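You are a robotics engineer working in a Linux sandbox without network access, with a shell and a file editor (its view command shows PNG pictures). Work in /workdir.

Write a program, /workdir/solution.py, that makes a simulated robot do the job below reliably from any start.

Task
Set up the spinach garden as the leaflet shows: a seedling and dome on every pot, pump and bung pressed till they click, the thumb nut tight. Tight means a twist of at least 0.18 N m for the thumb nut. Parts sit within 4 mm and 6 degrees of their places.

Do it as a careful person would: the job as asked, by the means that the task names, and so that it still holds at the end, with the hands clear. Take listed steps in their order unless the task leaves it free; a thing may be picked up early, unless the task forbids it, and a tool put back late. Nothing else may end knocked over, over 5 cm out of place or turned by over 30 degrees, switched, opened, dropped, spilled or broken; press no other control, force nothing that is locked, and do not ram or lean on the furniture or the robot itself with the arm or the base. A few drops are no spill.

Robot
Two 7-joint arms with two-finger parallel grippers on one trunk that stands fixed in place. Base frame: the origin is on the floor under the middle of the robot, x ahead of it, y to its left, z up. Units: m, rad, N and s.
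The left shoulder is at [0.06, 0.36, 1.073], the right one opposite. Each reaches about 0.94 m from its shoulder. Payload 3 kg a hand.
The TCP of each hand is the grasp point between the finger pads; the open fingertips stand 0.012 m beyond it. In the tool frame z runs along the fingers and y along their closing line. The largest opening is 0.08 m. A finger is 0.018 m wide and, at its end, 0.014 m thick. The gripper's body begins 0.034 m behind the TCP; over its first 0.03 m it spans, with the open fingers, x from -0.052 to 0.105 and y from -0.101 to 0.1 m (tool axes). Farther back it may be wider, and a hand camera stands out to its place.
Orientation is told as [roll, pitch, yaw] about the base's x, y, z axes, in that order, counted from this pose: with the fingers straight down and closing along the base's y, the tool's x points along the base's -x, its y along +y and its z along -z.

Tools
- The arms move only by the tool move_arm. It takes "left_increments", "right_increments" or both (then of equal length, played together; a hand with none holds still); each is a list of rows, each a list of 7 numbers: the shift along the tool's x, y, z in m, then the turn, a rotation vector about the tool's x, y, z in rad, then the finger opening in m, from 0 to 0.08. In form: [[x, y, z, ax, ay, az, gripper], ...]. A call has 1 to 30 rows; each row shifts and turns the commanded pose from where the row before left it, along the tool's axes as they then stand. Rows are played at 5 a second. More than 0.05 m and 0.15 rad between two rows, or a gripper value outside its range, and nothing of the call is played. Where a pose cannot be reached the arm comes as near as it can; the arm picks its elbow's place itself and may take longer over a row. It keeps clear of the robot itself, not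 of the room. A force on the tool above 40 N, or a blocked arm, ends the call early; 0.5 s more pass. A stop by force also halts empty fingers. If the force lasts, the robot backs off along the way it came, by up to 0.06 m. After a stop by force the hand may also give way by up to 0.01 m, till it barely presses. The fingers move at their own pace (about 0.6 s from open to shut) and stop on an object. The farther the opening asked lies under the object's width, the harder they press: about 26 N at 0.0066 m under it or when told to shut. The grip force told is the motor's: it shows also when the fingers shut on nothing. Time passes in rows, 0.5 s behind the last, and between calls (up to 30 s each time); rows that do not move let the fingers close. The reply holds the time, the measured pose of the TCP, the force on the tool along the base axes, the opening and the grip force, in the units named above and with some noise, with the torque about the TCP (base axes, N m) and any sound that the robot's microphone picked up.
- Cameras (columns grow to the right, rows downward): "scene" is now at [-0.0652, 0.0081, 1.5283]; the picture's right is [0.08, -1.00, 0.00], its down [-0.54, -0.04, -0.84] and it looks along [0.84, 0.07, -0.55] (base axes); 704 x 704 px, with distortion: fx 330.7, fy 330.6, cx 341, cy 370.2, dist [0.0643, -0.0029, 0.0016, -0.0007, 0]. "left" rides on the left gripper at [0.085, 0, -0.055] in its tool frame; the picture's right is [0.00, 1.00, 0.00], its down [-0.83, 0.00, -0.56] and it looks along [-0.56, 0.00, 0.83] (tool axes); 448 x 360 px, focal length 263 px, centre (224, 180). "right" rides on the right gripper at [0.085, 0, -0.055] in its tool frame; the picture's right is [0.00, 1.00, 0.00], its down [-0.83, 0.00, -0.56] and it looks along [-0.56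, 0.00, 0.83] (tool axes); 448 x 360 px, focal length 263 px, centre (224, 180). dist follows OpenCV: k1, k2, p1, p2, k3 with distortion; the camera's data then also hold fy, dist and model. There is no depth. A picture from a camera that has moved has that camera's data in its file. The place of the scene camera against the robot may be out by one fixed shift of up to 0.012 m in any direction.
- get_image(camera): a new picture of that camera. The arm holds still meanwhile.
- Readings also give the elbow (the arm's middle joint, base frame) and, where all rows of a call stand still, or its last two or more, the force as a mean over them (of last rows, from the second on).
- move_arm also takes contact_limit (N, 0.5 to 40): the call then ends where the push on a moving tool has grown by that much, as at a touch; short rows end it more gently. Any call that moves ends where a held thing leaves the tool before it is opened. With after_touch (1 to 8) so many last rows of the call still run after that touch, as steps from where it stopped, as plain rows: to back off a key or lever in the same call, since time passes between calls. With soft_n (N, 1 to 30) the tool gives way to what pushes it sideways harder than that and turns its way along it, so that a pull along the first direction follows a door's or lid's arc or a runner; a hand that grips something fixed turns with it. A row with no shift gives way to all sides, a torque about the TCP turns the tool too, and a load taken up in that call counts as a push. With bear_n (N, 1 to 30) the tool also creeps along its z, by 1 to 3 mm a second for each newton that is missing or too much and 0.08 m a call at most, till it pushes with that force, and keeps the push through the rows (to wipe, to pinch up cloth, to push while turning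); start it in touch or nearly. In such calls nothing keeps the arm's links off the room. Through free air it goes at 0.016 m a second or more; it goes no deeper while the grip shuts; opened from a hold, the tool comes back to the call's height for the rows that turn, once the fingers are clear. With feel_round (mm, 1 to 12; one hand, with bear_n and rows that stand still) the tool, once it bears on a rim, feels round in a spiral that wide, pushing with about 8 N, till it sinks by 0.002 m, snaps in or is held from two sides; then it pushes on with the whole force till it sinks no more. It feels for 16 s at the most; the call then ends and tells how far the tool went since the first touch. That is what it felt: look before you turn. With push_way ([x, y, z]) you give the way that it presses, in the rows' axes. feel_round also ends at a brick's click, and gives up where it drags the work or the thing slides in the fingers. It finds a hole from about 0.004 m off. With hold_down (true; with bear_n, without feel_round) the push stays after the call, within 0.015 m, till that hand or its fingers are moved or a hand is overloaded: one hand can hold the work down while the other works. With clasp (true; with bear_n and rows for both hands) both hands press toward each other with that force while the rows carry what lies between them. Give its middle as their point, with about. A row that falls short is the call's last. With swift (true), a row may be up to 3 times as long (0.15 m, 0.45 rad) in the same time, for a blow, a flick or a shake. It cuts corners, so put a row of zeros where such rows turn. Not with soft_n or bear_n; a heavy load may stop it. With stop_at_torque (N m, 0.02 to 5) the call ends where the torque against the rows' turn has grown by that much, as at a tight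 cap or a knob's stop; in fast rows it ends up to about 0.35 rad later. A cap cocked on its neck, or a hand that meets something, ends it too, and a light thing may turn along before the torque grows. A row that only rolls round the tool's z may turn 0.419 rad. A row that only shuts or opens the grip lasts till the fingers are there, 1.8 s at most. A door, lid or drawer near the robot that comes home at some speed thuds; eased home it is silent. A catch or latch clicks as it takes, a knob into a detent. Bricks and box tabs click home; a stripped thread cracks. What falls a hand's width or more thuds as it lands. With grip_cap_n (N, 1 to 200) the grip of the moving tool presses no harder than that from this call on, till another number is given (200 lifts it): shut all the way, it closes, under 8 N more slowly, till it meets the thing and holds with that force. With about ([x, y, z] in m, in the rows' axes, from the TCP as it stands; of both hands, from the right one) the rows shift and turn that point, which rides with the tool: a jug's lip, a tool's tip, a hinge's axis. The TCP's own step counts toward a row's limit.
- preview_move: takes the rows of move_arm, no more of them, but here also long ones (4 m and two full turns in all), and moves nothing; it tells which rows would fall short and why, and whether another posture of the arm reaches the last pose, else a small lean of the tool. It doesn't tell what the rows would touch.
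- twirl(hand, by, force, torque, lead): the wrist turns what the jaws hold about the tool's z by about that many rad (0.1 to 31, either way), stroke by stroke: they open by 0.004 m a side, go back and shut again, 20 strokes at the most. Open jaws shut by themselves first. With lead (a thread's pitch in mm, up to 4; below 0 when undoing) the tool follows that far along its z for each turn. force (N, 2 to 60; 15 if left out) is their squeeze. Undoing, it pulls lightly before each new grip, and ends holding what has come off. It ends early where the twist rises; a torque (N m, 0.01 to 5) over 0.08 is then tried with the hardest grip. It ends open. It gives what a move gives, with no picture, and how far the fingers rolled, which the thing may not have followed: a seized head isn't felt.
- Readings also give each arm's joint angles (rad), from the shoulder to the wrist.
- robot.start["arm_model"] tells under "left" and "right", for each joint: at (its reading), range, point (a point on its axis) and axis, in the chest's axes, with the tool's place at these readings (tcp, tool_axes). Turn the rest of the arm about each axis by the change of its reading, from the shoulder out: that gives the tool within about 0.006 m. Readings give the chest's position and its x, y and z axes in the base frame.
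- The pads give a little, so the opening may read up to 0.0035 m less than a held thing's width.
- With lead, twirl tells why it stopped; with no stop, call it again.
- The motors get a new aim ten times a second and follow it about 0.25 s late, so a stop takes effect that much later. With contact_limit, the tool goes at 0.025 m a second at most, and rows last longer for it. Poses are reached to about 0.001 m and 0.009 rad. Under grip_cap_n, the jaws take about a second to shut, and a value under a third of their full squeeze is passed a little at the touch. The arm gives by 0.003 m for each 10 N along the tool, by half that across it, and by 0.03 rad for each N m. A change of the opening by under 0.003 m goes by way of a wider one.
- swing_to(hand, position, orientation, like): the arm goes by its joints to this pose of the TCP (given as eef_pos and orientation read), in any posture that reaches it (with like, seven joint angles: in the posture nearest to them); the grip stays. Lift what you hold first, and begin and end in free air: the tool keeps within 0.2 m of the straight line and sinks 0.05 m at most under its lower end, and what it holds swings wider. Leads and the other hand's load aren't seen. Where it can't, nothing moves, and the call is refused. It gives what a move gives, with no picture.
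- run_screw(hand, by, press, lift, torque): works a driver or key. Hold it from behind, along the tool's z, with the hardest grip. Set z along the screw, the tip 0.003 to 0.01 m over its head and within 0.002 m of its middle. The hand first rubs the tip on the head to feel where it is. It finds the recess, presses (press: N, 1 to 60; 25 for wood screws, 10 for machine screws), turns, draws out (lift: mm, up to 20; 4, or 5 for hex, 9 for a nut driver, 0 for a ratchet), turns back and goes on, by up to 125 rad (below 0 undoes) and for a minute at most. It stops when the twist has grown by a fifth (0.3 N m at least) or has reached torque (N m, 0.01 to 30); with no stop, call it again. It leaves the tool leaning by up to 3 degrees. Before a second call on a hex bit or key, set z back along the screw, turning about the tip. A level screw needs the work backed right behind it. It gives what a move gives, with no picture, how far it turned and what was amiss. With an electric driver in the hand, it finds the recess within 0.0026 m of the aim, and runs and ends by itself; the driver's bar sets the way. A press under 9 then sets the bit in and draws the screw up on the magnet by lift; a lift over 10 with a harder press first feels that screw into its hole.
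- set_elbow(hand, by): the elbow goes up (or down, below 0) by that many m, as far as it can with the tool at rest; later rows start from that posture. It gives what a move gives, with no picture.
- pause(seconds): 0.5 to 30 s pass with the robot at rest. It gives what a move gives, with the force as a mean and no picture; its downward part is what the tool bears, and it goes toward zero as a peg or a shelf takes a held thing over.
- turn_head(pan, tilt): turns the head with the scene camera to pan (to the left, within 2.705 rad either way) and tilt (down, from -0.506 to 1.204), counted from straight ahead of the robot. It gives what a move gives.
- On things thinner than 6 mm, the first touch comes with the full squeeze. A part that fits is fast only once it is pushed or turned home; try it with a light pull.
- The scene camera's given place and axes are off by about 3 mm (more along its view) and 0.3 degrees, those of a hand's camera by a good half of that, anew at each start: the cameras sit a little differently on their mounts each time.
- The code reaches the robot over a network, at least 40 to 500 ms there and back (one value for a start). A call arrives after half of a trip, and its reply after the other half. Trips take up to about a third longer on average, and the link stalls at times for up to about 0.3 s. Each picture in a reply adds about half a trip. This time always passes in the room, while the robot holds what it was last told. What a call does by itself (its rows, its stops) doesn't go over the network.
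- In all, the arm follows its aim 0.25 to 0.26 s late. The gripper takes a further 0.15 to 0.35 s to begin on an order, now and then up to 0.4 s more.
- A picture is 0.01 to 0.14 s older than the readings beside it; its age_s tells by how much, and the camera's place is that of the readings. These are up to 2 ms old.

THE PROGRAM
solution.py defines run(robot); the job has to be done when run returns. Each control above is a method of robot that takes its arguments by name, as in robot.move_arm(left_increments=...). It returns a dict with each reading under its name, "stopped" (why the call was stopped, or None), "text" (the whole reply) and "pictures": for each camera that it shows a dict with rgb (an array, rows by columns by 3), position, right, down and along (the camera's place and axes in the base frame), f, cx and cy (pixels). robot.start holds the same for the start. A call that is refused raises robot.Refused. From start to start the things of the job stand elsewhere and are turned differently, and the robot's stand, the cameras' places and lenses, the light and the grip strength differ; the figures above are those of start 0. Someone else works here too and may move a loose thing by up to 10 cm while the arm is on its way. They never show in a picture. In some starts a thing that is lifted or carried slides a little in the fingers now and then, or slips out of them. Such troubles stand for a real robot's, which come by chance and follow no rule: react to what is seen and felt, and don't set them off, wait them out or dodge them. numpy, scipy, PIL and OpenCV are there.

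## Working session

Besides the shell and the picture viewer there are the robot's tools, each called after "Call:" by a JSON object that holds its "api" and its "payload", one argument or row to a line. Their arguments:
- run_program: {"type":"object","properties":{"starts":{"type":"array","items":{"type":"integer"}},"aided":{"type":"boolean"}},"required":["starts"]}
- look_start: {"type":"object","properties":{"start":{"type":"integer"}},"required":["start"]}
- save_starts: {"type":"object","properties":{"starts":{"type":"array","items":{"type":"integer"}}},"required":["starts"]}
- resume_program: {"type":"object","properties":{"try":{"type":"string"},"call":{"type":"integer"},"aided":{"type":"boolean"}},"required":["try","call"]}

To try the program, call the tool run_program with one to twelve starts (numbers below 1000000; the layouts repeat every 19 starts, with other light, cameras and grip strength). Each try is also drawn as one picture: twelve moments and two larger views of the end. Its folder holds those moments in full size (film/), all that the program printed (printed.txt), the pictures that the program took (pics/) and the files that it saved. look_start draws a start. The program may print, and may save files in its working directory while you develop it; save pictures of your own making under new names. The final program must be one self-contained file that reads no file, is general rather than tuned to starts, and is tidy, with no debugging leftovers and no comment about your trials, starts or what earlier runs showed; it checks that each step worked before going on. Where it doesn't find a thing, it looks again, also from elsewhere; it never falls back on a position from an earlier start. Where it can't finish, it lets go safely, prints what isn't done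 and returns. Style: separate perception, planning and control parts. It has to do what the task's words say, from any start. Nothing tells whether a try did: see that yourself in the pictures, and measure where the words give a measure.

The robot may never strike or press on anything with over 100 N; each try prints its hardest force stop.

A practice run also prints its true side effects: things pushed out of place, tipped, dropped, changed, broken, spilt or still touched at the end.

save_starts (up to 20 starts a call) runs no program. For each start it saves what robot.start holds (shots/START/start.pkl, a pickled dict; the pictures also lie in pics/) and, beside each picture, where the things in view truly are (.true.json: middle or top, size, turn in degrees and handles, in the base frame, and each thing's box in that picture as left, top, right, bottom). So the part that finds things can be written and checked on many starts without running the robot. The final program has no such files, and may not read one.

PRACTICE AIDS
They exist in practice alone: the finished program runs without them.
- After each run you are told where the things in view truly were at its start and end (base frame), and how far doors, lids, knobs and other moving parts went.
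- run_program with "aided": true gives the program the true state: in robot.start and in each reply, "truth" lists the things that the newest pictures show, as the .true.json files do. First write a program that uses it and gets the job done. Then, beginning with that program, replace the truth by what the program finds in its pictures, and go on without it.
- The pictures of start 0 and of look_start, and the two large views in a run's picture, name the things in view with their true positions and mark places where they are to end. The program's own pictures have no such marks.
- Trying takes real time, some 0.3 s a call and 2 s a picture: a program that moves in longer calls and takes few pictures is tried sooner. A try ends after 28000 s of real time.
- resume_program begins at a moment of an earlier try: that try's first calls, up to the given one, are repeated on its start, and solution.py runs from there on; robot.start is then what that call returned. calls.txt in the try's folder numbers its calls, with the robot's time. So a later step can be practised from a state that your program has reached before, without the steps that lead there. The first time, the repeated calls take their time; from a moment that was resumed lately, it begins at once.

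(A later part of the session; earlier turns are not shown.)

```bash
cd /workdir; cat src/e_arm.py; sed -n 1,260p src/f_job.py
```

```text
# =============================================================================
# Control: one arm
# =============================================================================

ELBOW_PLAY = 0.08   # by which an elbow may stand beside the plane of shoulder and wrist


def rows_between(start, goal, opening, step):
    """Rows of move_arm for a straight way from one tool pose to another."""
    shift, turn = goal.p - start.p, rotation_vector(start.R.T @ goal.R)
    count = int(max(1, np.ceil(np.linalg.norm(shift) / step), np.ceil(np.linalg.norm(turn) / 0.14)))
    return [[*map(float, (start.R @ rotation(*(turn * k / count))).T @ shift / count),
             *map(float, turn / count), float(opening)] for k in range(count)]


class Arm:
    """An arm with its gripper and its hand camera.

    Rows count from the commanded pose, round which the joints stick and slip. So that pose is
    kept as `aim`, and only drawn a little toward each reading.
    """

    def __init__(self, robot, side):
        self.robot, self.side = robot, side
        self.opening = WIDE_OPEN
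        self.mount = Pose()
        self.clicked = False
        self.held_width = None
        self.note(robot.start)
        self.aim = self.pose

    def note(self, reply):
        def read(name):
            return reply[f"{self.side}_{name}"]

        self.pose = Pose(read("eef_pos"), Rotation.from_euler("xyz", read("orientation")).as_matrix() @ FINGERS_DOWN)
        self.width, self.twist = read("gripper_width"), -float(self.pose.R[:, 2] @ read("moment"))
        self.elbow, self.stopped = np.array(read("elbow")), reply.get("stopped")
        for sound in re.findall("snap|click|pop", str(reply.get("heard"))):
            self.clicked = sound != "pop"

    def play(self, rows, trim=0.0, **options):
        """Plays rows till one is stopped; `trim` is how far the aim is then drawn toward the reading."""
        for first in range(0, len(rows), 30):
            batch = rows[first:first + 30]
            self.note(self.robot.move_arm(**{f"{self.side}_increments": batch}, **options))
            for row in batch:
                self.aim = self.aim @ Pose(row[:3], rotation(*row[3:6]))
            if self.stopped or np.linalg.norm(self.pose.p - self.aim.p) > 0.008:
                self.aim = self.pose
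            if self.held_width and (self.width < 0.25 * self.held_width or "left the" in str(self.stopped)):
                self.held_width = None
                raise Trouble("it slipped out of the fingers")
            if self.stopped:
                return
        error = np.r_[self.pose.p - self.aim.p, rotation_vector(self.pose.R @ self.aim.R.T)]
        self.aim = self.aim.nudged(trim * error, Pose(self.aim.p))

    def still(self, count):
        return [[0.0] * 6 + [float(self.opening)]] * count

    def move(self, *goals, opening=None, step=0.04, rest=0):
        """Goes through free air by way of the given poses."""
        if opening is not None:
            self.opening = opening
        at, rows = self.aim, []
        for goal in goals:
            at, rows = goal, rows + rows_between(at, goal, self.opening, step)
        self.play(rows + self.still(rest), trim=0.12)
        if self.stopped or np.linalg.norm(self.pose.p - goals[-1].p) > 0.008:
            raise Trouble(f"the {self.side} arm did not get where it was sent ({self.stopped or 'out of reach'})")

    def follow(self, way, opening=None):
        """Goes along a way, bringing the elbow back on top where a change of the tool's lean has swung it aside."""
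        leg = []
        for pose in way:
            leg.append(pose)
            if pose is way[-1] or pose.R[:, 2] @ self.aim.R[:, 2] < 0.88:
                self.move(*leg, opening=opening, rest=2 * (pose is way[-1]))
                leg = []
                if abs((self.elbow - SHOULDERS[self.side]) @ Posture(self.side, self.pose).sideways) > ELBOW_PLAY:
                    self.note(self.robot.set_elbow(hand=self.side, by=0.1))

    def rise(self, height, step=0.02):
        self.move(self.aim.at_height(height), step=step)

    def descend(self, *legs, limit=3.0):
        """Goes straight down leg by leg, each a height and a row length; True if it touched something."""
        at, rows = self.aim, []
        for height, step in legs:
            if height < at.p[2]:
                rows += rows_between(at, at.at_height(height), self.opening, step)
                at = at.at_height(height)
        self.stopped = None
        self.play(rows, trim=0.3, contact_limit=limit)
        if self.stopped:
            self.aim = at.at_height(self.pose.p[2])
        return bool(self.stopped)

    def roll(self, angle, step, lead=0.0, **options):
        """Turns clockwise about the fingers' axis, following a thread of this pitch."""
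        count = int(np.ceil(abs(angle) / step))
        row = [0.0, 0.0, float(lead * angle / count / (2 * np.pi)), 0.0, 0.0, float(angle / count), float(self.opening)]
        self.play([row] * count + self.still(2), **options)

    def set_fingers(self, opening, squeeze=200):
        self.opening, self.held_width = opening, None
        self.play(self.still(1), grip_cap_n=squeeze)

    def grasp(self, width, squeeze=200):
        """Shuts the fingers on a thing of this width."""
        self.set_fingers(0.0, squeeze)
        if not -5 * MM < self.width - width < 2.5 * MM:
            raise Trouble("the fingers did not close on it")
        self.held_width = self.width

    def look(self):
        return View(self.robot.get_image(camera=self.side)["pictures"][self.side], self.width, self.mount)
# =============================================================================
# Control: the job
# =============================================================================

ATTEMPTS = 8                # for each part
SPARE_STEPS = 6             # parts that may have to be fitted a second time
NUT_PITCH, NUT_TWIST = 1 * MM, 0.26
NUT_STROKE = (2.2, -1.3)    # headings between which the hand turns the nut
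LAMP_SPRING = 0.02          # by which the lamp turns back when the nut is let go


class Job:
    """The steps of the work, each with its checks."""

    def __init__(self, robot):
        self.robot = robot
        self.arms = {side: Arm(robot, side) for side in SHOULDERS}
        self.steps = leaflet_steps()
        self.layout = None
        self.begin(None)

    def begin(self, step):
        self.step = step            # the step in hand
        self.grasp = None           # how its part was taken
        self.grip = None            # pose of the held part in the tool frame
        self.imprint = None         # how it looked there
        self.failed = []            # grasps of it that did not work
        self.overviews = []         # views in which it was found after it had gone astray
        self.mistaken = []          # poses at which it turned out not to be
        self.last_held = None       # where the hand was when something last went wrong

    # --- Moving about ---

    def surroundings(self, arm):
        """Relief of all that an arm has to keep clear of, the other hand included."""
        others = [(hand_shape(WIDE_OPEN), other.pose) for other in self.arms.values() if other is not arm]
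        return self.layout.relief(self.step if arm.held_width else None, others)

    def travel(self, arm, goal, opening=None):
        """Goes to a pose clear of all that is known; at the end by feel, if it is narrow there."""
        span = self.grasp.opening if arm.held_width else opening or arm.opening
        relief, load, floor = self.surroundings(arm), np.zeros((0, 3)), max(arm.aim.p[2], goal.p[2])
        if arm.held_width:
            load = self.grip @ self.step.shape.skin(4 * MM)
            floor = TABLE + TRAY_LEVEL + self.step.handling.top + TIP + 3 * MM
        way = plan_way(arm.side, arm.aim, goal, span, load, relief, floor)
        if way[-1].p[2] > goal.p[2] + 0.01 and relief.crowding(arm.side, goal, span)[0]:
            arm.follow(way, opening)
            if arm.descend((goal.p[2], 5 * MM)):
                raise Trouble("the hand met something")
            arm.play(arm.still(2))
        else:
            arm.follow([*way, goal], opening)

    def park(self, arm):
        place = self.layout.parking(arm.side)
        if np.linalg.norm(place.p - arm.pose.p) > 0.01:
            self.travel(arm, place, WIDE_OPEN)

    # --- Finding things ---

    def find_base(self, arm, shape, guess, turn):
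        """Pose of the tank, the tray or the deck at the start; if it is not plain, from other viewpoints too."""
        view = View(self.robot.start["pictures"][arm.side], arm.width, arm.mount)
        for offset in (0.0, 0.1, -0.1, None):
            found = search(view, shape, guess, 0.18, turn)
            if found and found[0].merit > SURE:
                return found[0].pose
            if offset is not None:
                arm.move(tool_pose((0.58, guess.p[1] + offset, TABLE + 0.33)), rest=2)
                view = arm.look()
        raise Trouble(f"the {shape.name} is not to be seen")

    def survey(self):
        """Finds the tank, the tray and the deck."""
        for side, arm in self.arms.items():
            arm.mount = mount_from_fingers(self.robot.start["pictures"][side], arm.width) or Pose()
        self.layout = Layout(self.steps,
                             self.find_base(self.arms["left"], TANK, upright(0.8, 0, TABLE), 0.6),
                             self.find_base(self.arms["right"], TRAY, upright(0.66, -0.3, TABLE + TRAY_LEVEL), 0.3),
                             self.find_base(self.arms["left"], DECK, upright(0.72, 0.3, TABLE + DECK_LEVEL), 0.35))

    def overview(self, arm, middle, yaw):
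        """A view from high up, or None if the arm cannot get there."""
        tool = viewpoint(arm.side, (*middle[:2], TABLE + 0.02 + 0.06 * self.layout.has(POST)), 0.36, yaw)
        if not can_reach(arm.side, tool) or any(self.surroundings(arm).crowding(arm.side, tool, WIDE_OPEN)):
            return None
        self.travel(arm, tool, WIDE_OPEN)
        return arm.look()

    def hunt(self, step):
        """Looks from several sides for a part that is not where it was thought to be, standing or fallen."""
        arm, layout, shape = self.arms[step.handling.side], self.layout, step.shape
        last, relief, covers = layout.loose[step], layout.relief(but=step), layout.things(but=step)
        self.mistaken += [last] * bool(self.overviews)

        def credible(pose):
            taken = [(other, 5 * MM) for other in self.mistaken] + [(other, 20 * MM) for kind, other in covers if kind is shape]
            return (all(np.linalg.norm(pose @ shape.middle - other @ shape.middle) > room for other, room in taken)
                    and plan_grasp(step, pose, relief) is not None)

        middles = [(last.p + (self.last_held or last).p) / 2, layout.tank.p, layout.home(step).p]
        views, poses = [], []
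        for middle, yaw in itertools.product(middles, (0.0, QUARTER, -1.2)):
            view = self.overview(arm, middle, yaw)
            if view is None:
                continue
            views.insert(0, view)
            for attitude, turn in attitudes(shape, False) + attitudes(shape, True) * (len(views) > 1):
                guess = Pose(middle, rotation(z=layout.home(step).yaw) @ attitude).at_height(TABLE + 0.02)
                found = search(view, shape, guess, 0.18, turn, covers, relief)
                found = [sighting for sighting in found if sighting.match > 0.3 and credible(sighting.pose)]
                poses += [sighting.pose for sighting in found]
                if found and found[0].merit > 0.8:
                    break
            found = sorted((fit_fallen(views, shape, pose, covers) for pose in poses), key=lambda sighting: -sighting.merit)
            found = [sighting for sighting in found[:10] if credible(sighting.pose)]
            poses = [sighting.pose for sighting in found]
            if found and found[0].merit > (0.85, 0.7, SURE)[min(len(views), 3) - 1]:
                layout.loose[step], self.overviews = poses[0], views
                return
        raise Trouble("it is nowhere to be seen")

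    def update_tank(self, view, covers=(), doubt=0.0):
        """Finds the tank anew; returns how far it was off. A change within the view's doubt is not believed."""
        layout = self.layout
        before, shape, covers = layout.tank, layout.tank_shape(), layout.parts(but=self.step) + list(covers)
        seen = locate(view, shape, before, covers, plain=1.0)
        if seen.match < 0.7:
            seen = max([seen] + search(view, shape, before, 0.12, 0.6), key=lambda sighting: sighting.merit)
        if seen.match < SURE:
            raise Trouble("the tank is not to be seen")
        change = apart(before, seen.pose) + 0.1 * abs(seen.pose.yaw - before.yaw)
        if change > doubt:
            layout.tank = seen.pose
        return change

    # --- The tank ---

    def pull_tank(self):
        """Draws the tank within reach, with the open fingers behind its front wall."""
        arm, layout = self.arms["left"], self.layout

        def hook(tank, x, z):
            return tool_pose(tank @ (x, 0, z), tank.yaw, lean)

        goal = layout.work_place()
        for _ in range(4):
            lean = lean_to_reach("left", layout.tank @ (-0.04, 0, 0.07), layout.tank.yaw)
            arm.move(hook(layout.tank, -0.04, 0.125), opening=WIDE_OPEN)
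            if self.update_tank(arm.look()) < 0.005:
                break
        start = layout.tank
        arm.move(hook(start, -0.04, 0.095))
        if arm.descend((TABLE + 0.068, 0.004)):
            raise Trouble("the fingers met something over the tank")
        way = [upright(*(start.p + share * (goal.p - start.p)), start.yaw + turn * wrap(goal.yaw - start.yaw))
               for share, turn in ((0, 0), (0.5, 0.8), (1, 1))]
        arm.move(*[hook(tank, -0.054, 0.068) for tank in way], step=0.012)
        arm.move(hook(goal, -0.04, 0.068), hook(goal, -0.04, 0.125), viewpoint("left", goal @ (0, 0, 0.076), 0.24))
        layout.tank = goal
        self.update_tank(arm.look())
        self.park(arm)

    # --- Picking up and setting down ---

    def hover(self, step, grasp, relief):
        """Brings the open fingers over a grasp."""
        how = step.handling
        opening = WIDE_OPEN if step.shape in (DECK, LAMP) else grasp.opening
        tool = grasp.tool.moved(z=max(headroom(step, self.layout.loose[step]), 0.045 + TIP - how.point[2]) + 0.02)
        tool = tool.at_height(max(tool.p[2], relief.clear_height(tool, arm_points(how.side, tool, opening)) + WAY_MARGIN))
        try:
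            self.travel(self.arms[how.side], tool, opening)
        except Trouble:
            self.failed.append(grasp)
            raise

    def approach(self, step):
        """Brings the open fingers over a loose part; returns the grasp, planned on a picture from there."""
        layout, arm = self.layout, self.arms[step.handling.side]
        relief, covers, planned = layout.relief(but=step), layout.things(but=step), None
        for _ in range(6):
            part = layout.loose[step]
            planned = plan_grasp(step, part, relief, self.failed, planned)
            if planned is None:
                raise Trouble("it is out of reach")
            self.hover(step, planned, relief)
            view = arm.look()
            seen = locate(view, step.shape, part, covers)
            if self.overviews:
                freely = fit_fallen([view, *self.overviews], step.shape, part, covers)
                seen = seen if seen.match > max(freely.match, 0.8) or seen.match < 0.35 else freely
            if seen.match < SURE:
                self.hunt(step)
                continue
            layout.loose[step] = seen.pose
            grasp = plan_grasp(step, seen.pose, relief, self.failed, planned)
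            if grasp and grasp.is_like(planned, 0.15):
                return grasp
        raise Trouble("it could not be found for sure")

    def take_hold(self, step):
        how, layout = step.handling, self.layout
        arm, grasp = self.arms[how.side], self.approach(step)
        part, tool = layout.loose[step], grasp.tool
        self.grasp, self.overviews = grasp, []
        clear = layout.relief(but=step).clear_height(tool, arm_points(how.side, tool, grasp.opening))
        arm.move(tool.at_height(max(clear, tool.p[2] + headroom(step, part)) + 0.008), opening=grasp.opening, step=0.02)
        if arm.descend((tool.p[2], 0.004)) and arm.pose.p[2] > tool.p[2] + 0.002:
            self.failed.append(grasp)
            raise Trouble("the fingers met something beside it")
        for _ in range(3):
            if arm.pose.p[2] < tool.p[2] - 0.9 * MM:
                arm.rise(arm.aim.p[2] + MM)
        arm.grasp(grasp.width, how.squeeze)
        self.grip = squared_grip(how, grasp.point, arm.pose, part)
        self.imprint = Imprint(arm.look(), step.shape, self.grip, layout.things(but=step))

    def check_grip(self, arm, view):
        """Follows a part that has slid in the fingers; True if it has."""
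        narrower = arm.width < arm.held_width - 2.5 * MM
        if self.imprint.holds(view) and not narrower:
            return False
        grip = slid_grip(view, self.step.shape, self.grip, 0.3 if narrower else SURE)
        if grip is None and narrower:
            raise Trouble("it has slid in the fingers")
        if grip is not None:
            self.grip, self.imprint, arm.held_width = grip, Imprint(view, self.step.shape, grip), arm.width
        return grip is not None

    def holding(self, place, height):
        """Tool pose that holds the part a height over a place."""
        return place.moved(z=height) @ self.grip.inverse()

    def release(self, step, place, opening):
        """Opens the fingers and draws back."""
        arm = self.arms[step.handling.side]
        arm.set_fingers(opening)
        self.layout.loose[step], self.last_held = place, None
        arm.rise(arm.aim.p[2] + headroom(step, place) + 0.03)

    def set_down(self, step):
        """Puts the held part on a free place, from where it can be taken with a better grip."""
        arm = self.arms[step.handling.side]
        place, rest = plan_setting_down(step, self.grip, self.layout, self.failed)
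        tool = self.holding(place, 0)
        self.failed.append(Grasp(tool, None, 0))
        self.travel(arm, tool.moved(z=0.045 if step.shape is POST else 0.025))
        if not arm.descend((tool.p[2] + 0.012, 3 * MM), (tool.p[2] - 0.008, MM), limit=2) or arm.pose.p[2] > tool.p[2] + 0.012:
            raise Trouble("it did not touch down")
        self.failed = []
        self.release(step, rest, step.girth + FINGER_ROOM)

    # --- Setting in ---

    def find_lamp(self, view, covers=()):
        """Sighting of the lamp on the post, where it has some play."""
        tank = self.layout.tank
        pivot = tank @ self.steps[-1].seat
```

```bash
cd /workdir; sed -n 260,530p src/f_job.py
```

```text
        pivot = tank @ self.steps[-1].seat
        guess = (tank @ self.steps[-2].seat).nudged(np.array([-0.002, 0, 0, 0, -0.025, 0]), pivot)
        return fit(view, LAMP, guess, ON_TENON, pivot, covers, reaches=(8, 5, 3, 2, 1.5))

    def pot_offset(self, view, step, held):
        """How far the pot under a seedling or dome stands off the middle of its hole."""
        pot = next(other for other in self.steps if other.shape is POT and other.number == step.number)
        seat = self.layout.tank @ pot.seat
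        seen = fit(view, POT, seat, covers=self.layout.things(but=pot) + held)
        return seen.pose.p - seat.p if seen.match > SURE and apart(seen.pose, seat) < 3 * MM else np.zeros(3)

    def seating(self, step):
        """The seat, turned to suit the grip, and whether the hand has room and reach there."""
        seat, relief = self.layout.tank @ step.seat, self.layout.relief(but=step)
        return plan_seating(step.handling, seat, self.grip, self.grasp.opening, relief)

    def carry(self, step):
        """Brings the held part over its seat, and returns the seat as seen from there."""
        how = step.handling
        arm = self.arms[how.side]
        for _ in range(5):
            seat = self.seating(step)[0]
            self.travel(arm, self.holding(seat, how.hover))
            view = arm.look()
            if self.check_grip(arm, view):
                continue
            held = [(step.shape, view.tool @ self.grip)]
            if step.shape is NUT:
                lamp = self.find_lamp(view, held)
                if lamp.match > 0.4:
                    return Pose(lamp.pose @ (*np.array(LAMP_HOLE) * MM, 0), seat.R).at_height(seat.p[2])
            tank_view, doubt = (self.arms["right"].look(), 0.004) if how.side == "left" else (view, 0.0)
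            if self.update_tank(tank_view, held, doubt) < 0.005:
                seat = self.seating(step)[0]
                return seat.moved(*self.pot_offset(view, step, held)) if step.shape in (SEEDLING, DOME) else seat
        raise Trouble("it does not come to rest over its place")

    def press_home(self, step, floor):
        """Lowers the held part till it touches, and presses on where that is due; True if it is home."""
        how = step.handling
        arm, clicks = self.arms[how.side], step.shape in (PUMP, BUNG)
        touched = arm.descend((floor + how.entry + 0.003, 3 * MM), (floor + how.entry - 0.003, MM),
                              (floor + 0.003, 3 * MM), (floor - 0.005, MM))
        print("gap", step.name, round((arm.pose.p[2] - floor) * 1000, 1))  # DEV
        entered = 2 * MM < arm.pose.p[2] - floor < how.entry - 2.5 * MM and step.shape is not NUT
        if not arm.clicked if clicks else entered:
            touched = arm.descend((floor - 0.010, MM), limit=15 if clicks else 5)
            print("pressed", step.name, round((arm.pose.p[2] - floor) * 1000, 1))  # DEV
        if clicks:
            return arm.clicked
        if not touched and not arm.descend((floor - 0.012, MM)):
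            raise Trouble("nothing bears it in its place")
        return arm.pose.p[2] - floor < (8 * MM if step.shape is NUT else max(2.5 * MM, how.entry / 4))

    def insert(self, step, seat):
        """Lowers the held part into its place, trying round about if it lands on the rim."""
        how = step.handling
        arm, misses, bias = self.arms[how.side], [], np.zeros(2)
        for _ in range(14):
            wanted = next_offset(misses, how.play)
            seated = self.holding(seat.moved(*(wanted - bias)), 0)
            arm.move(seated.moved(z=how.entry + 0.012), step=0.02)
            if self.press_home(step, seated.p[2]):
                return
            missed = (arm.pose @ self.grip.p - seat.p)[:2]
            print("missed", np.round(missed * 1000, 1), np.round(wanted * 1000, 1))  # DEV
            bias += 0.6 * (missed - wanted)
            arm.rise(seated.p[2] + how.entry + 0.012)
            misses = [] if self.check_grip(arm, arm.look()) else misses + [missed]
        raise Trouble("it does not go in")

    def turn_stroke(self, arm):
        """Turns the held nut as far as the wrist goes, slowly once the twist rises; True if it gets tight."""
        free = True
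        while (left := heading(arm.pose) - NUT_STROKE[1]) > 0.1:
            if free:
                arm.roll(left, 0.15, NUT_PITCH, stop_at_torque=0.1)
                free = not arm.stopped
            else:
                arm.roll(0.08, 0.04, NUT_PITCH)
            if (twist := arm.twist) > NUT_TWIST:
                arm.play(arm.still(2))
                if twist + arm.twist > 2 * NUT_TWIST:
                    return True
        return False

    def tighten(self, step, seat):
        """Screws the nut down stroke by stroke till it is tight; if it binds on the way, it is turned back a little."""
        arm, first = self.arms["right"], NUT_STROKE[0]
        axis = (seat.p + (self.layout.tank @ step.seat).p) / 2 + (0, 0, step.handling.point[2])
        gap, binds = (arm.pose @ self.grip.p)[2] - seat.p[2], 0
        for _ in range(24):
            start = heading(arm.pose)
            tight = self.turn_stroke(arm)
            gap = max(0.0, gap - NUT_PITCH * (start - heading(arm.pose)) / (2 * np.pi))
            if tight:
                print("tight", round(gap * 1000, 1), round(arm.twist, 2))  # DEV
                if gap < 3 * MM or binds == 2:
                    self.square_lamp(arm)
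                    return
                binds += 1
                arm.roll(heading(arm.pose) - first, 0.15, NUT_PITCH)
                continue
            arm.set_fingers(step.handling.opening)
            arm.roll(heading(arm.pose) - first, 0.4)
            arm.move(tool_pose(axis + (0, 0, gap), first), rest=2)
            arm.grasp(step.handling.width)
        raise Trouble("it does not get tight")

    def square_lamp(self, arm):
        """Turns post and lamp back within their play, too lightly to undo the nut with which they have turned along."""
        angle = 0.05
        for _ in range(6):
            arm.roll(-angle, 0.02)
            view = arm.look()
            lamp = self.find_lamp(view, [(NUT, upright(*(view.tool.p - (0, 0, 0.017))))])
            angle = min(self.layout.tank.yaw + LAMP_SPRING - lamp.pose.yaw, 0.03)
            if lamp.match < SURE or angle < 0.008 or arm.twist < -0.07:
                return

    def sits(self, view, step, seat):
        """Whether a view shows a part on its seat."""
        covers = self.layout.things(but=step)
        seen = self.find_lamp(view, covers) if step.shape is LAMP else fit(view, step.shape, seat, covers=covers)
        print("seen", step.name, np.round((seen.pose.p - seat.p) * 1000, 1), round(np.degrees(seen.pose.tilt), 1), round(seen.match, 2), round(seen.in_view, 2))  # DEV
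        return seen.match > 0.5 and apart(seen.pose, seat) < (8 * MM if step.shape is NUT else 5 * MM)

    def let_go(self, step, seat):
        """Lets go of a part in its seat, and looks whether it sits."""
        how, layout = step.handling, self.layout
        arm = self.arms[how.side]
        self.release(step, seat, max(how.opening, self.grasp.opening))
        if step.shape is PUMP:
            self.park(arm)
        if not self.sits(arm.look(), step, seat):
            raise Trouble("it does not sit in its place")
        if step.shape in (PUMP, BUNG) and not arm.clicked:
            raise Trouble("it came loose again")
        del layout.loose[step]
        layout.fitted.append(step)
        if how.side == "left" or step.shape in (POST, NUT):
            self.park(arm)

    def fit_part(self, step):
        """Takes a part from wherever it is to its seat; False if it first had to be set down for a better grip."""
        how, layout = step.handling, self.layout
        arm = self.arms[how.side]
        self.take_hold(step)
        part, seat = layout.loose[step], layout.tank @ step.seat
        if apart(part, seat) < 4 * MM and part.tilt < 0.06 and part.p[2] < seat.p[2] + how.entry:
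            seat = part.at_height(seat.p[2])
            home = step.shape is NUT or self.press_home(step, self.holding(seat, 0).p[2])
        else:
            home = False
        if not home:
            floor = arm.aim.p[2]
            arm.rise(floor + (0.04 if step.shape is POST else 0.015), step=0.008)
            if arm.width < arm.held_width - 2.5 * MM:
                arm.descend((floor - 2 * MM, 2 * MM), limit=2)
                self.release(step, part, self.grasp.opening)
                raise Trouble("it slid in the fingers as it was lifted")
            if not self.seating(step)[1] or (part.tilt > 0.03 and step.shape in (DECK, LAMP)):
                self.set_down(step)
                return False
            seat = self.carry(step)
            self.insert(step, seat)
        if step.shape is NUT:
            self.tighten(step, seat)
        self.let_go(step, seat)
        return True

    # --- The whole job ---

    def free_hand(self, step):
        """Sets down what the hand holds, or else opens it and draws it back."""
        arm = self.arms[step.handling.side]
        self.last_held = arm.pose
        if arm.held_width:
            arm.rise(arm.aim.p[2] + 0.02)
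            self.set_down(step)
            return
        try:
            arm.move(arm.aim.at_height(max(arm.aim.p[2] + 0.03, TABLE + 0.16)),
                     opening=max(arm.opening, step.handling.opening))
        except Trouble:
            self.park(arm)

    def complete(self, step):
        """Fits a part, starting anew when something goes wrong; returns whether all went smoothly."""
        self.begin(step)
        arm, layout = self.arms[step.handling.side], self.layout
        arm.clicked, last = False, None
        for attempt in range(ATTEMPTS):
            try:
                if last:
                    would_not_go_in = arm.held_width
                    self.free_hand(step)
                    if would_not_go_in and not self.review():
                        return True
                last = None
                if not layout.has(DECK) and layout.tank_is_astray():
                    self.park(self.arms["right"])
                    self.pull_tank()
                if self.fit_part(step):
                    return attempt == 0
            except Trouble as trouble:
                print("TROUBLE", step.name, trouble)  # DEV
                last = trouble
        raise last or Trouble("no grip of it suits its place")

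    def review(self):
        """Looks over the uppermost fitted parts; True if all sit. The others are to be fitted anew."""
        arm, layout = self.arms["right"], self.layout
        doubtful = layout.uppermost()
        if not doubtful:
            return True
        self.park(self.arms["left"])
        for tool in layout.review_poses():
            if doubtful:
                self.travel(arm, tool, WIDE_OPEN)
                view = arm.look()
                self.update_tank(view, doubt=2 * MM)
                doubtful = [step for step in doubtful if not self.sits(view, step, layout.tank @ step.seat)]
        for step in doubtful:
            print("TROUBLE review", step.name)  # DEV
            layout.fitted.remove(step)
            layout.loose[step] = layout.tank @ step.seat
        self.park(arm)
        return not doubtful

    def undone(self):
        return [step for step in self.steps if not self.layout or step not in self.layout.fitted]

    def work(self):
        self.survey()
        self.pull_tank()
        for _ in range(len(self.steps) + SPARE_STEPS):
            if not self.undone():
                return
            smooth = self.complete(self.undone()[0])
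            if not smooth or not self.undone() or self.undone()[0].shape is POST:
                self.review()
        raise Trouble("parts do not stay in their places")

    def give_up(self):
        """Leaves no part in the air and no hand on the work."""
        for arm in self.arms.values():
            with contextlib.suppress(Trouble, self.robot.Refused):
                if arm.held_width:
                    self.set_down(self.step)
            with contextlib.suppress(Trouble, self.robot.Refused):
                if arm.held_width:
                    arm.descend((TABLE + TIP, 4 * MM), limit=2)
                arm.set_fingers(min(arm.width + 0.015, WIDE_OPEN))
                arm.rise(max(arm.aim.p[2], TABLE + 0.2) + 0.04)


def run(robot):
    job = Job(robot)
    try:
        job.work()
    except (Trouble, robot.Refused) as trouble:
        job.give_up()
        print(f"Stopped{' at the ' + job.step.name if job.step else ''}: {trouble}.")
        print("Not done:", ", ".join(step.name for step in job.undone()) or "the last check")
    else:
        print("The garden is set up.")
```

```bash
cd /workdir; cat src/c_perception.py
```

```text
# =============================================================================
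# Perception
# =============================================================================

# The hand camera in the tool frame: its axes are the picture's right, down and along.
CAMERA = Pose([0.085, 0, -0.0558], np.array([[0, -0.8269, -0.5624], [1, 0, 0], [0, -0.5624, 0.8269]]))
# Dark outline of one finger pad in the tool frame, with the fingers wide open.
PAD_OUTLINE = MM * np.array([
    (9, 38.66, 9.05), (9, 49.62, 9.03), (9, 49.21, -5.46), (-9, 48.27, -5.77), (-9, 40.39, -5.58), (-9, 40.22, 0.97)])
WIDE_OPEN = 0.08

# How loosely a fit may move a pose: shifts along, and turns about, x, y and z.
ON_LEVEL = np.array([0.02, 0.02, 1e-6, 1e-6, 1e-6, 0.1])
ANY_WAY = np.array([0.01, 0.01, 0.01, 0.1, 0.1, 0.1])
IN_PADS = np.array([0.004, 0.001, 0.004, 0.02, 0.1, 0.05])
FINGERS_PLAY = np.array([0.0002, 0.0005, 0.0002, 0.005, 0.002, 0.005])
SLIDING = np.array([0.0007, 0.0005, 0.002, 0.005, 0.03, 0.005])
ON_TENON = np.array([0.005, 0.005, 0.0003, 0.03, 0.03, 0.05])
SURE = 0.55     # share of an outline that has to match for a thing to count as seen

COLOURS = {
    "black": lambda r, g, b, level: max(r, g, b) < 0.62 * level,
    "pale": lambda r, g, b, level: r + g + b > 1.7 * level and b > 0.45 * max(r, g),
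    "green": lambda r, g, b, level: g > 0.95 * r and g > 1.6 * b,
    "blue": lambda r, g, b, level: b > 1.25 * r,
    "red": lambda r, g, b, level: r > 1.9 * g,
    "brown": lambda r, g, b, level: r > 1.08 * g and g < 0.8 * level,
}


def covered(points, eye, covers):
    """Which points lie behind one of the covers, each a shape and its pose."""
    hidden = np.zeros(len(points), bool)
    sight = unit(points - eye)
    for shape, pose in covers:
        near = ~hidden & (np.linalg.norm(np.cross(sight, pose @ shape.middle - eye), axis=1) < shape.radius)
        if near.any():
            back = pose.inverse()
            hidden[near] = shape.hides(back @ points[near], back @ eye)
    return hidden


class View:
    """One picture of a hand camera, with the camera's place in the base frame."""

    BINS = 8

    def __init__(self, picture, opening, mount):
        left, _, right = np.linalg.svd(np.array([picture[axis] for axis in ("right", "down", "along")]).T)
        told = Pose(picture["position"], left @ right)
        self.tool = told @ CAMERA.inverse()
        self.camera = told @ mount
        self.focal = float(picture["f"])
        self.centre = np.array([picture["cx"], picture["cy"]]) - 0.5
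        self.rgb = np.asarray(picture["rgb"])
        self.image = cv2.GaussianBlur(self.rgb.astype(np.float32), (0, 0), 0.7)
        self.size = np.array(self.image.shape[1::-1])
        self.level = float(np.median(self.image[..., 1]))
        self.clear = self.mask_fingers(opening)
        self.responses = None

    def project(self, points):
        local = (points - self.camera.p) @ self.camera.R
        return local[..., :2] / np.maximum(local[..., 2:], 0.005) * self.focal + self.centre

    def mask_fingers(self, opening):
        clear = np.zeros(self.image.shape[:2], np.uint8)
        clear[3:-3, 3:-3] = 1
        pad = [(y, z) for y in (-2, 15.5) for z in (-7, 10.5)]
        shank = [(6, -5), (15.5, -5), (18, -35), (32, -35)]
        for side in (-1, 1):
            for section in (pad, shank):
                corners = [(x * MM, side * (opening / 2 + y * MM), z * MM) for x in (-10, 10) for y, z in section]
                pixels = np.round(self.project(self.tool @ corners)).astype(np.int32)
                cv2.fillConvexPoly(clear, cv2.convexHull(pixels), 0)
        return clear

    def shows(self, pixels):
        column, row = np.moveaxis(np.clip(np.round(pixels), 0, self.size - 1).astype(int), -1, 0)
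        return self.clear[row, column] > 0

    def edge_pixels(self, points, directions):
        """Pixels of edge points, and the edges' normals in the picture."""
        pixels = self.project(points)
        along = self.project(points + 0.1 * MM * directions) - pixels
        along /= np.linalg.norm(along, axis=1, keepdims=True) + 1e-12
        return pixels, np.c_[-along[:, 1], along[:, 0]]

    def nearest_edges(self, pixels, normals, reach):
        """For each pixel: how far along its normal an edge lies, and how plain it is (0 to 1)."""
        steps = np.arange(-reach - 1, reach + 1.01, 0.5)
        along = np.c_[-normals[:, 1], normals[:, 0]]
        profile = 0
        for side in (-1, 0, 1):
            grid = (pixels[:, None] + normals[:, None] * steps[:, None] + side * along[:, None]).astype(np.float32)
            profile = profile + cv2.remap(self.image, grid[..., 0], grid[..., 1], cv2.INTER_LINEAR,
                                          borderMode=cv2.BORDER_REPLICATE) / 3
        slope = np.linalg.norm(profile[:, 2:] - profile[:, :-2], axis=2)
        steps, inner = steps[1:-1], slope[:, 1:-1]
        peaks = (inner >= slope[:, 2:]) & (inner >= slope[:, :-2])
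        merit = np.where(peaks, np.sqrt(inner) * np.exp(-(steps[1:-1] / reach) ** 2), 0)
        rows, best = np.arange(len(pixels)), merit.argmax(1) + 1
        before, peak, after = (slope[rows, best + shift] for shift in (-1, 0, 1))
        offsets = steps[best] + np.clip(0.25 * (before - after) / np.minimum(before - 2 * peak + after, -1e-6), -1, 1)
        contrast = peak / (profile[rows, best + 1].mean(1) + 25)
        return offsets, np.where(merit.max(1) > 0, np.clip((contrast - 0.02) / 0.05, 0, 1), 0)

    @classmethod
    def bins_of(cls, normals):
        return np.round(np.arctan2(normals[:, 1], normals[:, 0]) * cls.BINS / np.pi).astype(int) % cls.BINS

    def edge_responses(self):
        """For each of some normal directions: how plain an edge runs near each pixel."""
        if self.responses is None:
            gx, gy = (cv2.Sobel(self.image, cv2.CV_32F, *order, scale=1 / 8) for order in ((1, 0), (0, 1)))
            scale = self.image.mean(2) + 25
            angles = np.arange(self.BINS) * np.pi / self.BINS
            slopes = [np.linalg.norm(np.cos(a) * gx + np.sin(a) * gy, axis=2) / scale for a in angles]
            self.responses = []
            for index, slope in enumerate(slopes):
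                plain = np.clip((slope - 2 * slopes[index - self.BINS // 2] - 0.01) / 0.06, 0, 1)
                spread = cv2.GaussianBlur(cv2.dilate(plain, np.ones((3, 3))), (0, 0), 1.2)
                self.responses.append(np.where(self.clear, spread, 0.25))
            self.responses = np.array(self.responses, np.float32)
        return self.responses

    def uncovered(self, points, covers):
        """Which points lie in the picture, behind neither the fingers nor one of the covering shapes."""
        seen = self.shows(self.project(points))
        seen[seen] = ~covered(points[seen], self.camera.p, covers)
        return seen

    def has_colour(self, shape, pose, covers=()):
        """Whether the shape's colour shows where the pose puts it."""
        if shape.colour is None:
            return True
        spots = pose @ shape.spots
        pixels = np.round(self.project(spots[self.uncovered(spots, covers)])).astype(int)
        if len(pixels) == 0:
            return False
        return bool(COLOURS[shape.colour](*np.median(self.image[pixels[:, 1], pixels[:, 0]], axis=0), self.level))


class Sighting:
    """A fitted pose, the share of its outline that the picture bears out, and the share that is in view.

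    Its merit is low as well where only the edges of one direction match, as on any straight thing.
    """

    def __init__(self, pose, match=0.0, in_view=0.0, crosswise=1.0):
        self.pose, self.match, self.in_view = pose, match, in_view
        self.merit = match * min(1.0, 0.4 + in_view) * min(1.0, 0.5 + crosswise)


def robust_step(slopes, offsets, weights, leeway, drift, reach):
    """Least-squares step that brings model edges onto picture edges, held back by the leeway."""
    step = np.zeros(len(leeway))
    for _ in range(5):
        trust = weights / (1 + ((offsets - slopes @ step) / (0.3 * reach)) ** 2)
        normal = slopes.T @ (slopes * trust[:, None]) + np.diag(leeway ** -2.0)
        step = np.linalg.solve(normal, slopes.T @ (trust * offsets) - drift / leeway ** 2)
    return step


def visible_outline(view, shape, pose, covers=()):
    """Edge points and directions of a shape in the base frame, and the share of them in view."""
    points, directions = shape.outline(pose.inverse() @ view.camera.p)
    points, directions = pose @ points, directions @ pose.R.T
    seen = view.uncovered(points, covers)
    return points[seen], directions[seen], float(seen.mean()) if len(seen) else 0.0


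def edge_equations(view, shape, pose, covers, axes, reach):
    """For each edge point in view: how it moves with the pose, how far its edge is, how plain; and the share in view."""
    points, directions, in_view = visible_outline(view, shape, pose, covers)
    if len(points) < 12:
        return np.zeros((0, 6)), np.zeros(0), np.zeros(0), in_view
    pixels, normals = view.edge_pixels(points, directions)
    motions = [np.tile(axis, (len(points), 1)) for axis in axes.R.T] + [np.cross(axis, points - axes.p) for axis in axes.R.T]
    slopes = np.array([((view.project(points + 1e-6 * m) - pixels) * normals).sum(1) / 1e-6 for m in motions]).T
    if shape.is_round:
        spin = axes.R.T @ pose.R[:, 2]
        slopes[:, 3:] -= np.outer(slopes[:, 3:] @ spin, spin)
    return slopes, *view.nearest_edges(pixels, normals, reach), in_view


def fit(view, shape, pose, leeway=ON_LEVEL, frame=None, covers=(), reaches=(5, 3, 2, 1.5), also=()):
    """Refines a pose on the edges in a view, and `also` in others; `covers` are shapes that may stand in front."""
    frame = frame or Pose(pose.p)
    start, drift = pose, np.zeros(6)
    for reach in reaches:
        *columns, in_view = zip(*[edge_equations(one, shape, pose, covers, frame @ Pose(drift[:3]), reach) for one in (view, *also)])
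        slopes, offsets, weights = (np.concatenate(column) for column in columns)
        if len(offsets) == 0:
            return Sighting(pose)
        step = robust_step(slopes, offsets, weights, leeway, drift, reach)
        drift = drift + step
        pose = start.nudged(drift, frame)
    found = np.minimum(2 * weights, 1) * (np.abs(offsets - slopes @ step) < 0.9)
    lengthwise = np.abs(slopes[:, :3] @ frame.R.T @ pose.R[:, 2]) < 0.15 * np.linalg.norm(slopes[:, :3], axis=1)
    return Sighting(pose, float(found.mean()), max(in_view), float(found[~lengthwise].sum() / max(1, (~lengthwise).sum())))


def fit_fallen(views, shape, pose, covers):
    """A pose refined on several views: in the attitude given, or in another if that fits much better."""
    level = fit(views[0], shape, pose, covers=covers, also=views[1:])
    free = fit(views[0], shape, pose, ANY_WAY, covers=covers, reaches=(8, 5, 3, 2, 2, 1.5), also=views[1:])
    return free if free.match > level.match + 0.12 else level


def outline_scores(view, shape, pose, shifts, covers=()):
    """How well the picture's edges agree with the shape at each of some shifts of its pose."""
    points, directions = shape.outline(pose.inverse() @ view.camera.p)
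    points, directions = pose @ points, directions @ pose.R.T
    seen = ~covered(points, view.camera.p, covers)
    points, directions = points[seen], directions[seen]
    if len(points) == 0:
        return np.zeros(len(shifts))
    stride = max(1, len(points) // 120)
    points, directions = points[::stride], directions[::stride]
    bins = View.bins_of(view.edge_pixels(points, directions)[1])
    local, steps = (np.float32(v @ view.camera.R).T for v in (points - view.camera.p, shifts))
    scale = np.float32(view.focal) / np.maximum(local[2] + steps[2][:, None], np.float32(0.005))
    column, row = (np.clip((local[k] + steps[k][:, None]) * scale + np.float32(view.centre[k] + 0.5),
                           0, int(view.size[k]) - 1).astype(np.int32) for k in (0, 1))
    return view.edge_responses()[bins, row, column].mean(1)


def search(view, shape, guess, radius, turn=0.0, covers=(), ground=None, keep=4):
    """Sightings of a shape within a radius and a turn of a guess, the best first.

    They have the guess's tilt, and its height unless a ground is given for them to rest on.
    """
    pitch = 2.5 * np.linalg.norm(guess @ shape.middle - view.camera.p) / view.focal
    extent = np.abs((shape.hull @ guess.R.T)[:, :2]).max()
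    count = int(turn * extent / pitch / 1.5)
    tiles = int(np.ceil(radius / max(0.045 if ground else 0.03, extent)))
    half = radius / tiles
    offsets = np.linspace(-half, half, 2 * int(np.ceil(half / pitch)) + 1)
    middles = (2 * np.arange(tiles) + 1 - tiles) * half
    level_shifts = np.array([(x, y, 0) for x in offsets for y in offsets])
    hits = []
    for x, y in itertools.product(middles, middles):
        for yaw in np.linspace(-turn, turn, 2 * count + 1) if count else [0.0]:
            pose = Pose(guess.p + (x, y, 0), rotation(z=yaw) @ guess.R)
            shifts = ground.rest(shape, pose, level_shifts) if ground else level_shifts
            scores = outline_scores(view, shape, pose, shifts, () if ground else covers)
            hits += [(scores[i], pose.moved(*shifts[i])) for i in np.argsort(-scores)[:12]]
    marks = shape.hull[:: len(shape.hull) // 8]
    tried, found = [], []
    for _, pose in sorted(hits, key=lambda hit: -hit[0]):
        pixels = view.project(pose @ marks)
        if all(np.linalg.norm(pixels - other, axis=1).max() > 6 for other in tried) and view.has_colour(shape, pose, covers):
            tried.append(pixels)
            found.append(fit(view, shape, pose, covers=covers))
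            if len(found) == keep:
                break
    return sorted(found, key=lambda sighting: -sighting.merit)


def lying_tilt(shape):
    return QUARTER - {POT: 0.27, STICK: 0.09}.get(shape, 0)


def attitudes(shape, rare):
    """The ways in which a dropped part may come to rest, each with how far it may be turned: upright or on its
    side, or else the rare ones: propped up on something, or upside down."""
    if shape in (DECK, LAMP):
        slants = [(x, 0) for x in (-0.33, -0.15, 0.15, 0.33)] + [(0, y) for y in (-0.45, -0.2, 0.2, 0.45)]
        return [(rotation(x, y), 0.4) for x, y in slants] if rare else [(rotation(), 0.9)]
    if rare:
        tilts = (0.2, 0.45, 0.9, 1.15, 1.35, 1.8) if shape is POST else (0.45, 1.0, 2.0)
        return [(rotation(y=np.pi), 0)] * (shape in (POT, DOME, BUNG, NUT)) + [(rotation(y=tilt), np.pi) for tilt in tilts]
    sides = [rotation(y=lying_tilt(shape))] + [rotation(x=QUARTER)] * (shape is PUMP)
    return [(rotation(), 0 if shape.is_round else QUARTER)] + [(side, np.pi) for side in sides]


def locate(view, shape, guess, covers=(), plain=0.8):
    """Sighting of a thing that is where it was thought to be, or very near."""
    found = [fit(view, shape, guess, covers=covers)]
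    if found[0].match < plain:
        found += search(view, shape, guess, 0.007, 0.0 if shape.is_round else 0.04, covers)
    return max(found, key=lambda sighting: sighting.merit)


class Imprint:
    """The edges of a part as the hand camera saw them when it was grasped; they move only if the part slides."""

    def __init__(self, view, shape, grip, covers=()):
        pose = fit(view, shape, view.tool @ grip, IN_PADS, view.tool, covers).pose
        points, directions, _ = visible_outline(view, shape, pose, covers)
        pixels, normals = view.edge_pixels(points, directions)
        offsets, weights = view.nearest_edges(pixels, normals, 2)
        telling = (weights > 0.7) & (np.abs(normals[:, 1]) > 0.5)
        self.pixels, self.normals = (pixels + offsets[:, None] * normals)[telling], normals[telling]

    def holds(self, view):
        """Whether those edges are still there, give or take the fingers' sideways play."""
        if len(self.pixels) < 4:
            return False
        shares = []
        for play in (0, -1, 1):
            offsets, weights = view.nearest_edges(self.pixels + (play, 0), self.normals, 2)
            shares.append(np.mean((np.abs(offsets) < 1) & (weights > 0.2)))
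        print("    rest", round(max(shares), 2), len(self.pixels))  # DEV
        return max(shares) > 0.66


def slid_grip(view, shape, grip, least):
    """The pose in the tool frame of a part that has slid down or swung in the fingers; None if it shows no such change."""
    held = view.tool @ grip
    shifts = np.array([(0, 0, -z) for z in np.arange(-3, 35 if shape is POST else 14, 0.6) * MM])
    hits = []
    for swing in np.arange(-0.3, 0.301, 0.01 if shape.radius > 0.06 else 0.03):
        pose = held.nudged(np.array([0, 0, 0, 0, swing, 0]), view.tool)
        scores = outline_scores(view, shape, pose, shifts)
        hits.append((scores.max(), pose.moved(*shifts[scores.argmax()])))
    found = [fit(view, shape, pose, SLIDING, view.tool, reaches=(3, 2, 1.5)) for _, pose in sorted(hits, key=lambda hit: -hit[0])[:6]]
    best, unmoved = max(found, key=lambda sighting: sighting.merit), fit(view, shape, held, FINGERS_PLAY, view.tool, reaches=(2, 1.5))
    print("    slid", np.round((best.pose.p - held.p) * 1000, 1), round(turn_between(best.pose, held), 3), round(best.merit, 2), round(unmoved.merit, 2))  # DEV
    moved = np.linalg.norm(best.pose.p - held.p) > 2 * MM or turn_between(best.pose, held) > 0.05
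    return view.tool.inverse() @ best.pose if moved and best.merit > max(least, unmoved.merit + 0.15) else None


def mount_from_fingers(picture, opening):
    """How a hand camera sits on its mount, from where its wide open finger pads show; None if unclear."""
    edges = [line_samples(*(np.array(ends) + [0, (opening - WIDE_OPEN) / 2, 0]) * [1, side, 1], spacing=0.6 * MM, most=14)
             for side in (-1, 1) for ends in zip(PAD_OUTLINE, PAD_OUTLINE[1:])]
    view = View(picture, opening, Pose())
    told = view.camera
    points = view.tool @ np.vstack([edge[0][2:-2] for edge in edges])
    directions = np.vstack([edge[1][2:-2] for edge in edges]) @ view.tool.R.T
    normals = view.edge_pixels(points, directions)[1]

    def pixels_at(drift):
        view.camera = told @ Pose(drift[:3], rotation(*drift[3:]))
        return view.project(points)

    def darkness(drift):
        pixels = pixels_at(drift)
        inward = normals * np.sign((points - view.tool.p) @ view.tool.R[:, 1])[:, None]
        sides = [np.clip(pixels + 2 * way * inward, 0, view.size - 1).astype(int) for way in (-1, 1)]
        outer, inner = (view.image[side[:, 1], side[:, 0]].sum(1) + 30 for side in sides)
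        return np.minimum(np.log(outer / inner), 0.6).mean()

    across, along = np.arange(-5, 5.1) * MM, np.arange(-7, 7.1) * MM
    drift = max((np.array([x, y, z, 0, 0, 0]) for x in across for y in across for z in along), key=darkness)
    leeway = np.array([0.003, 0.003, 0.003, 0.0005, 0.0005, 0.002])
    for reach in (3, 2, 1.5):
        pixels = pixels_at(drift)
        offsets, weights = view.nearest_edges(pixels, normals, reach)
        slopes = np.array([((pixels_at(drift + 1e-6 * e) - pixels) * normals).sum(1) / 1e-6 for e in np.eye(6)]).T
        step = robust_step(slopes, offsets, weights, leeway, drift, reach)
        drift = drift + step
    if np.mean((weights > 0.5) & (np.abs(offsets - slopes @ step) < 0.7)) < 0.7:
        return None
    return Pose(drift[:3], rotation(*drift[3:]))
```

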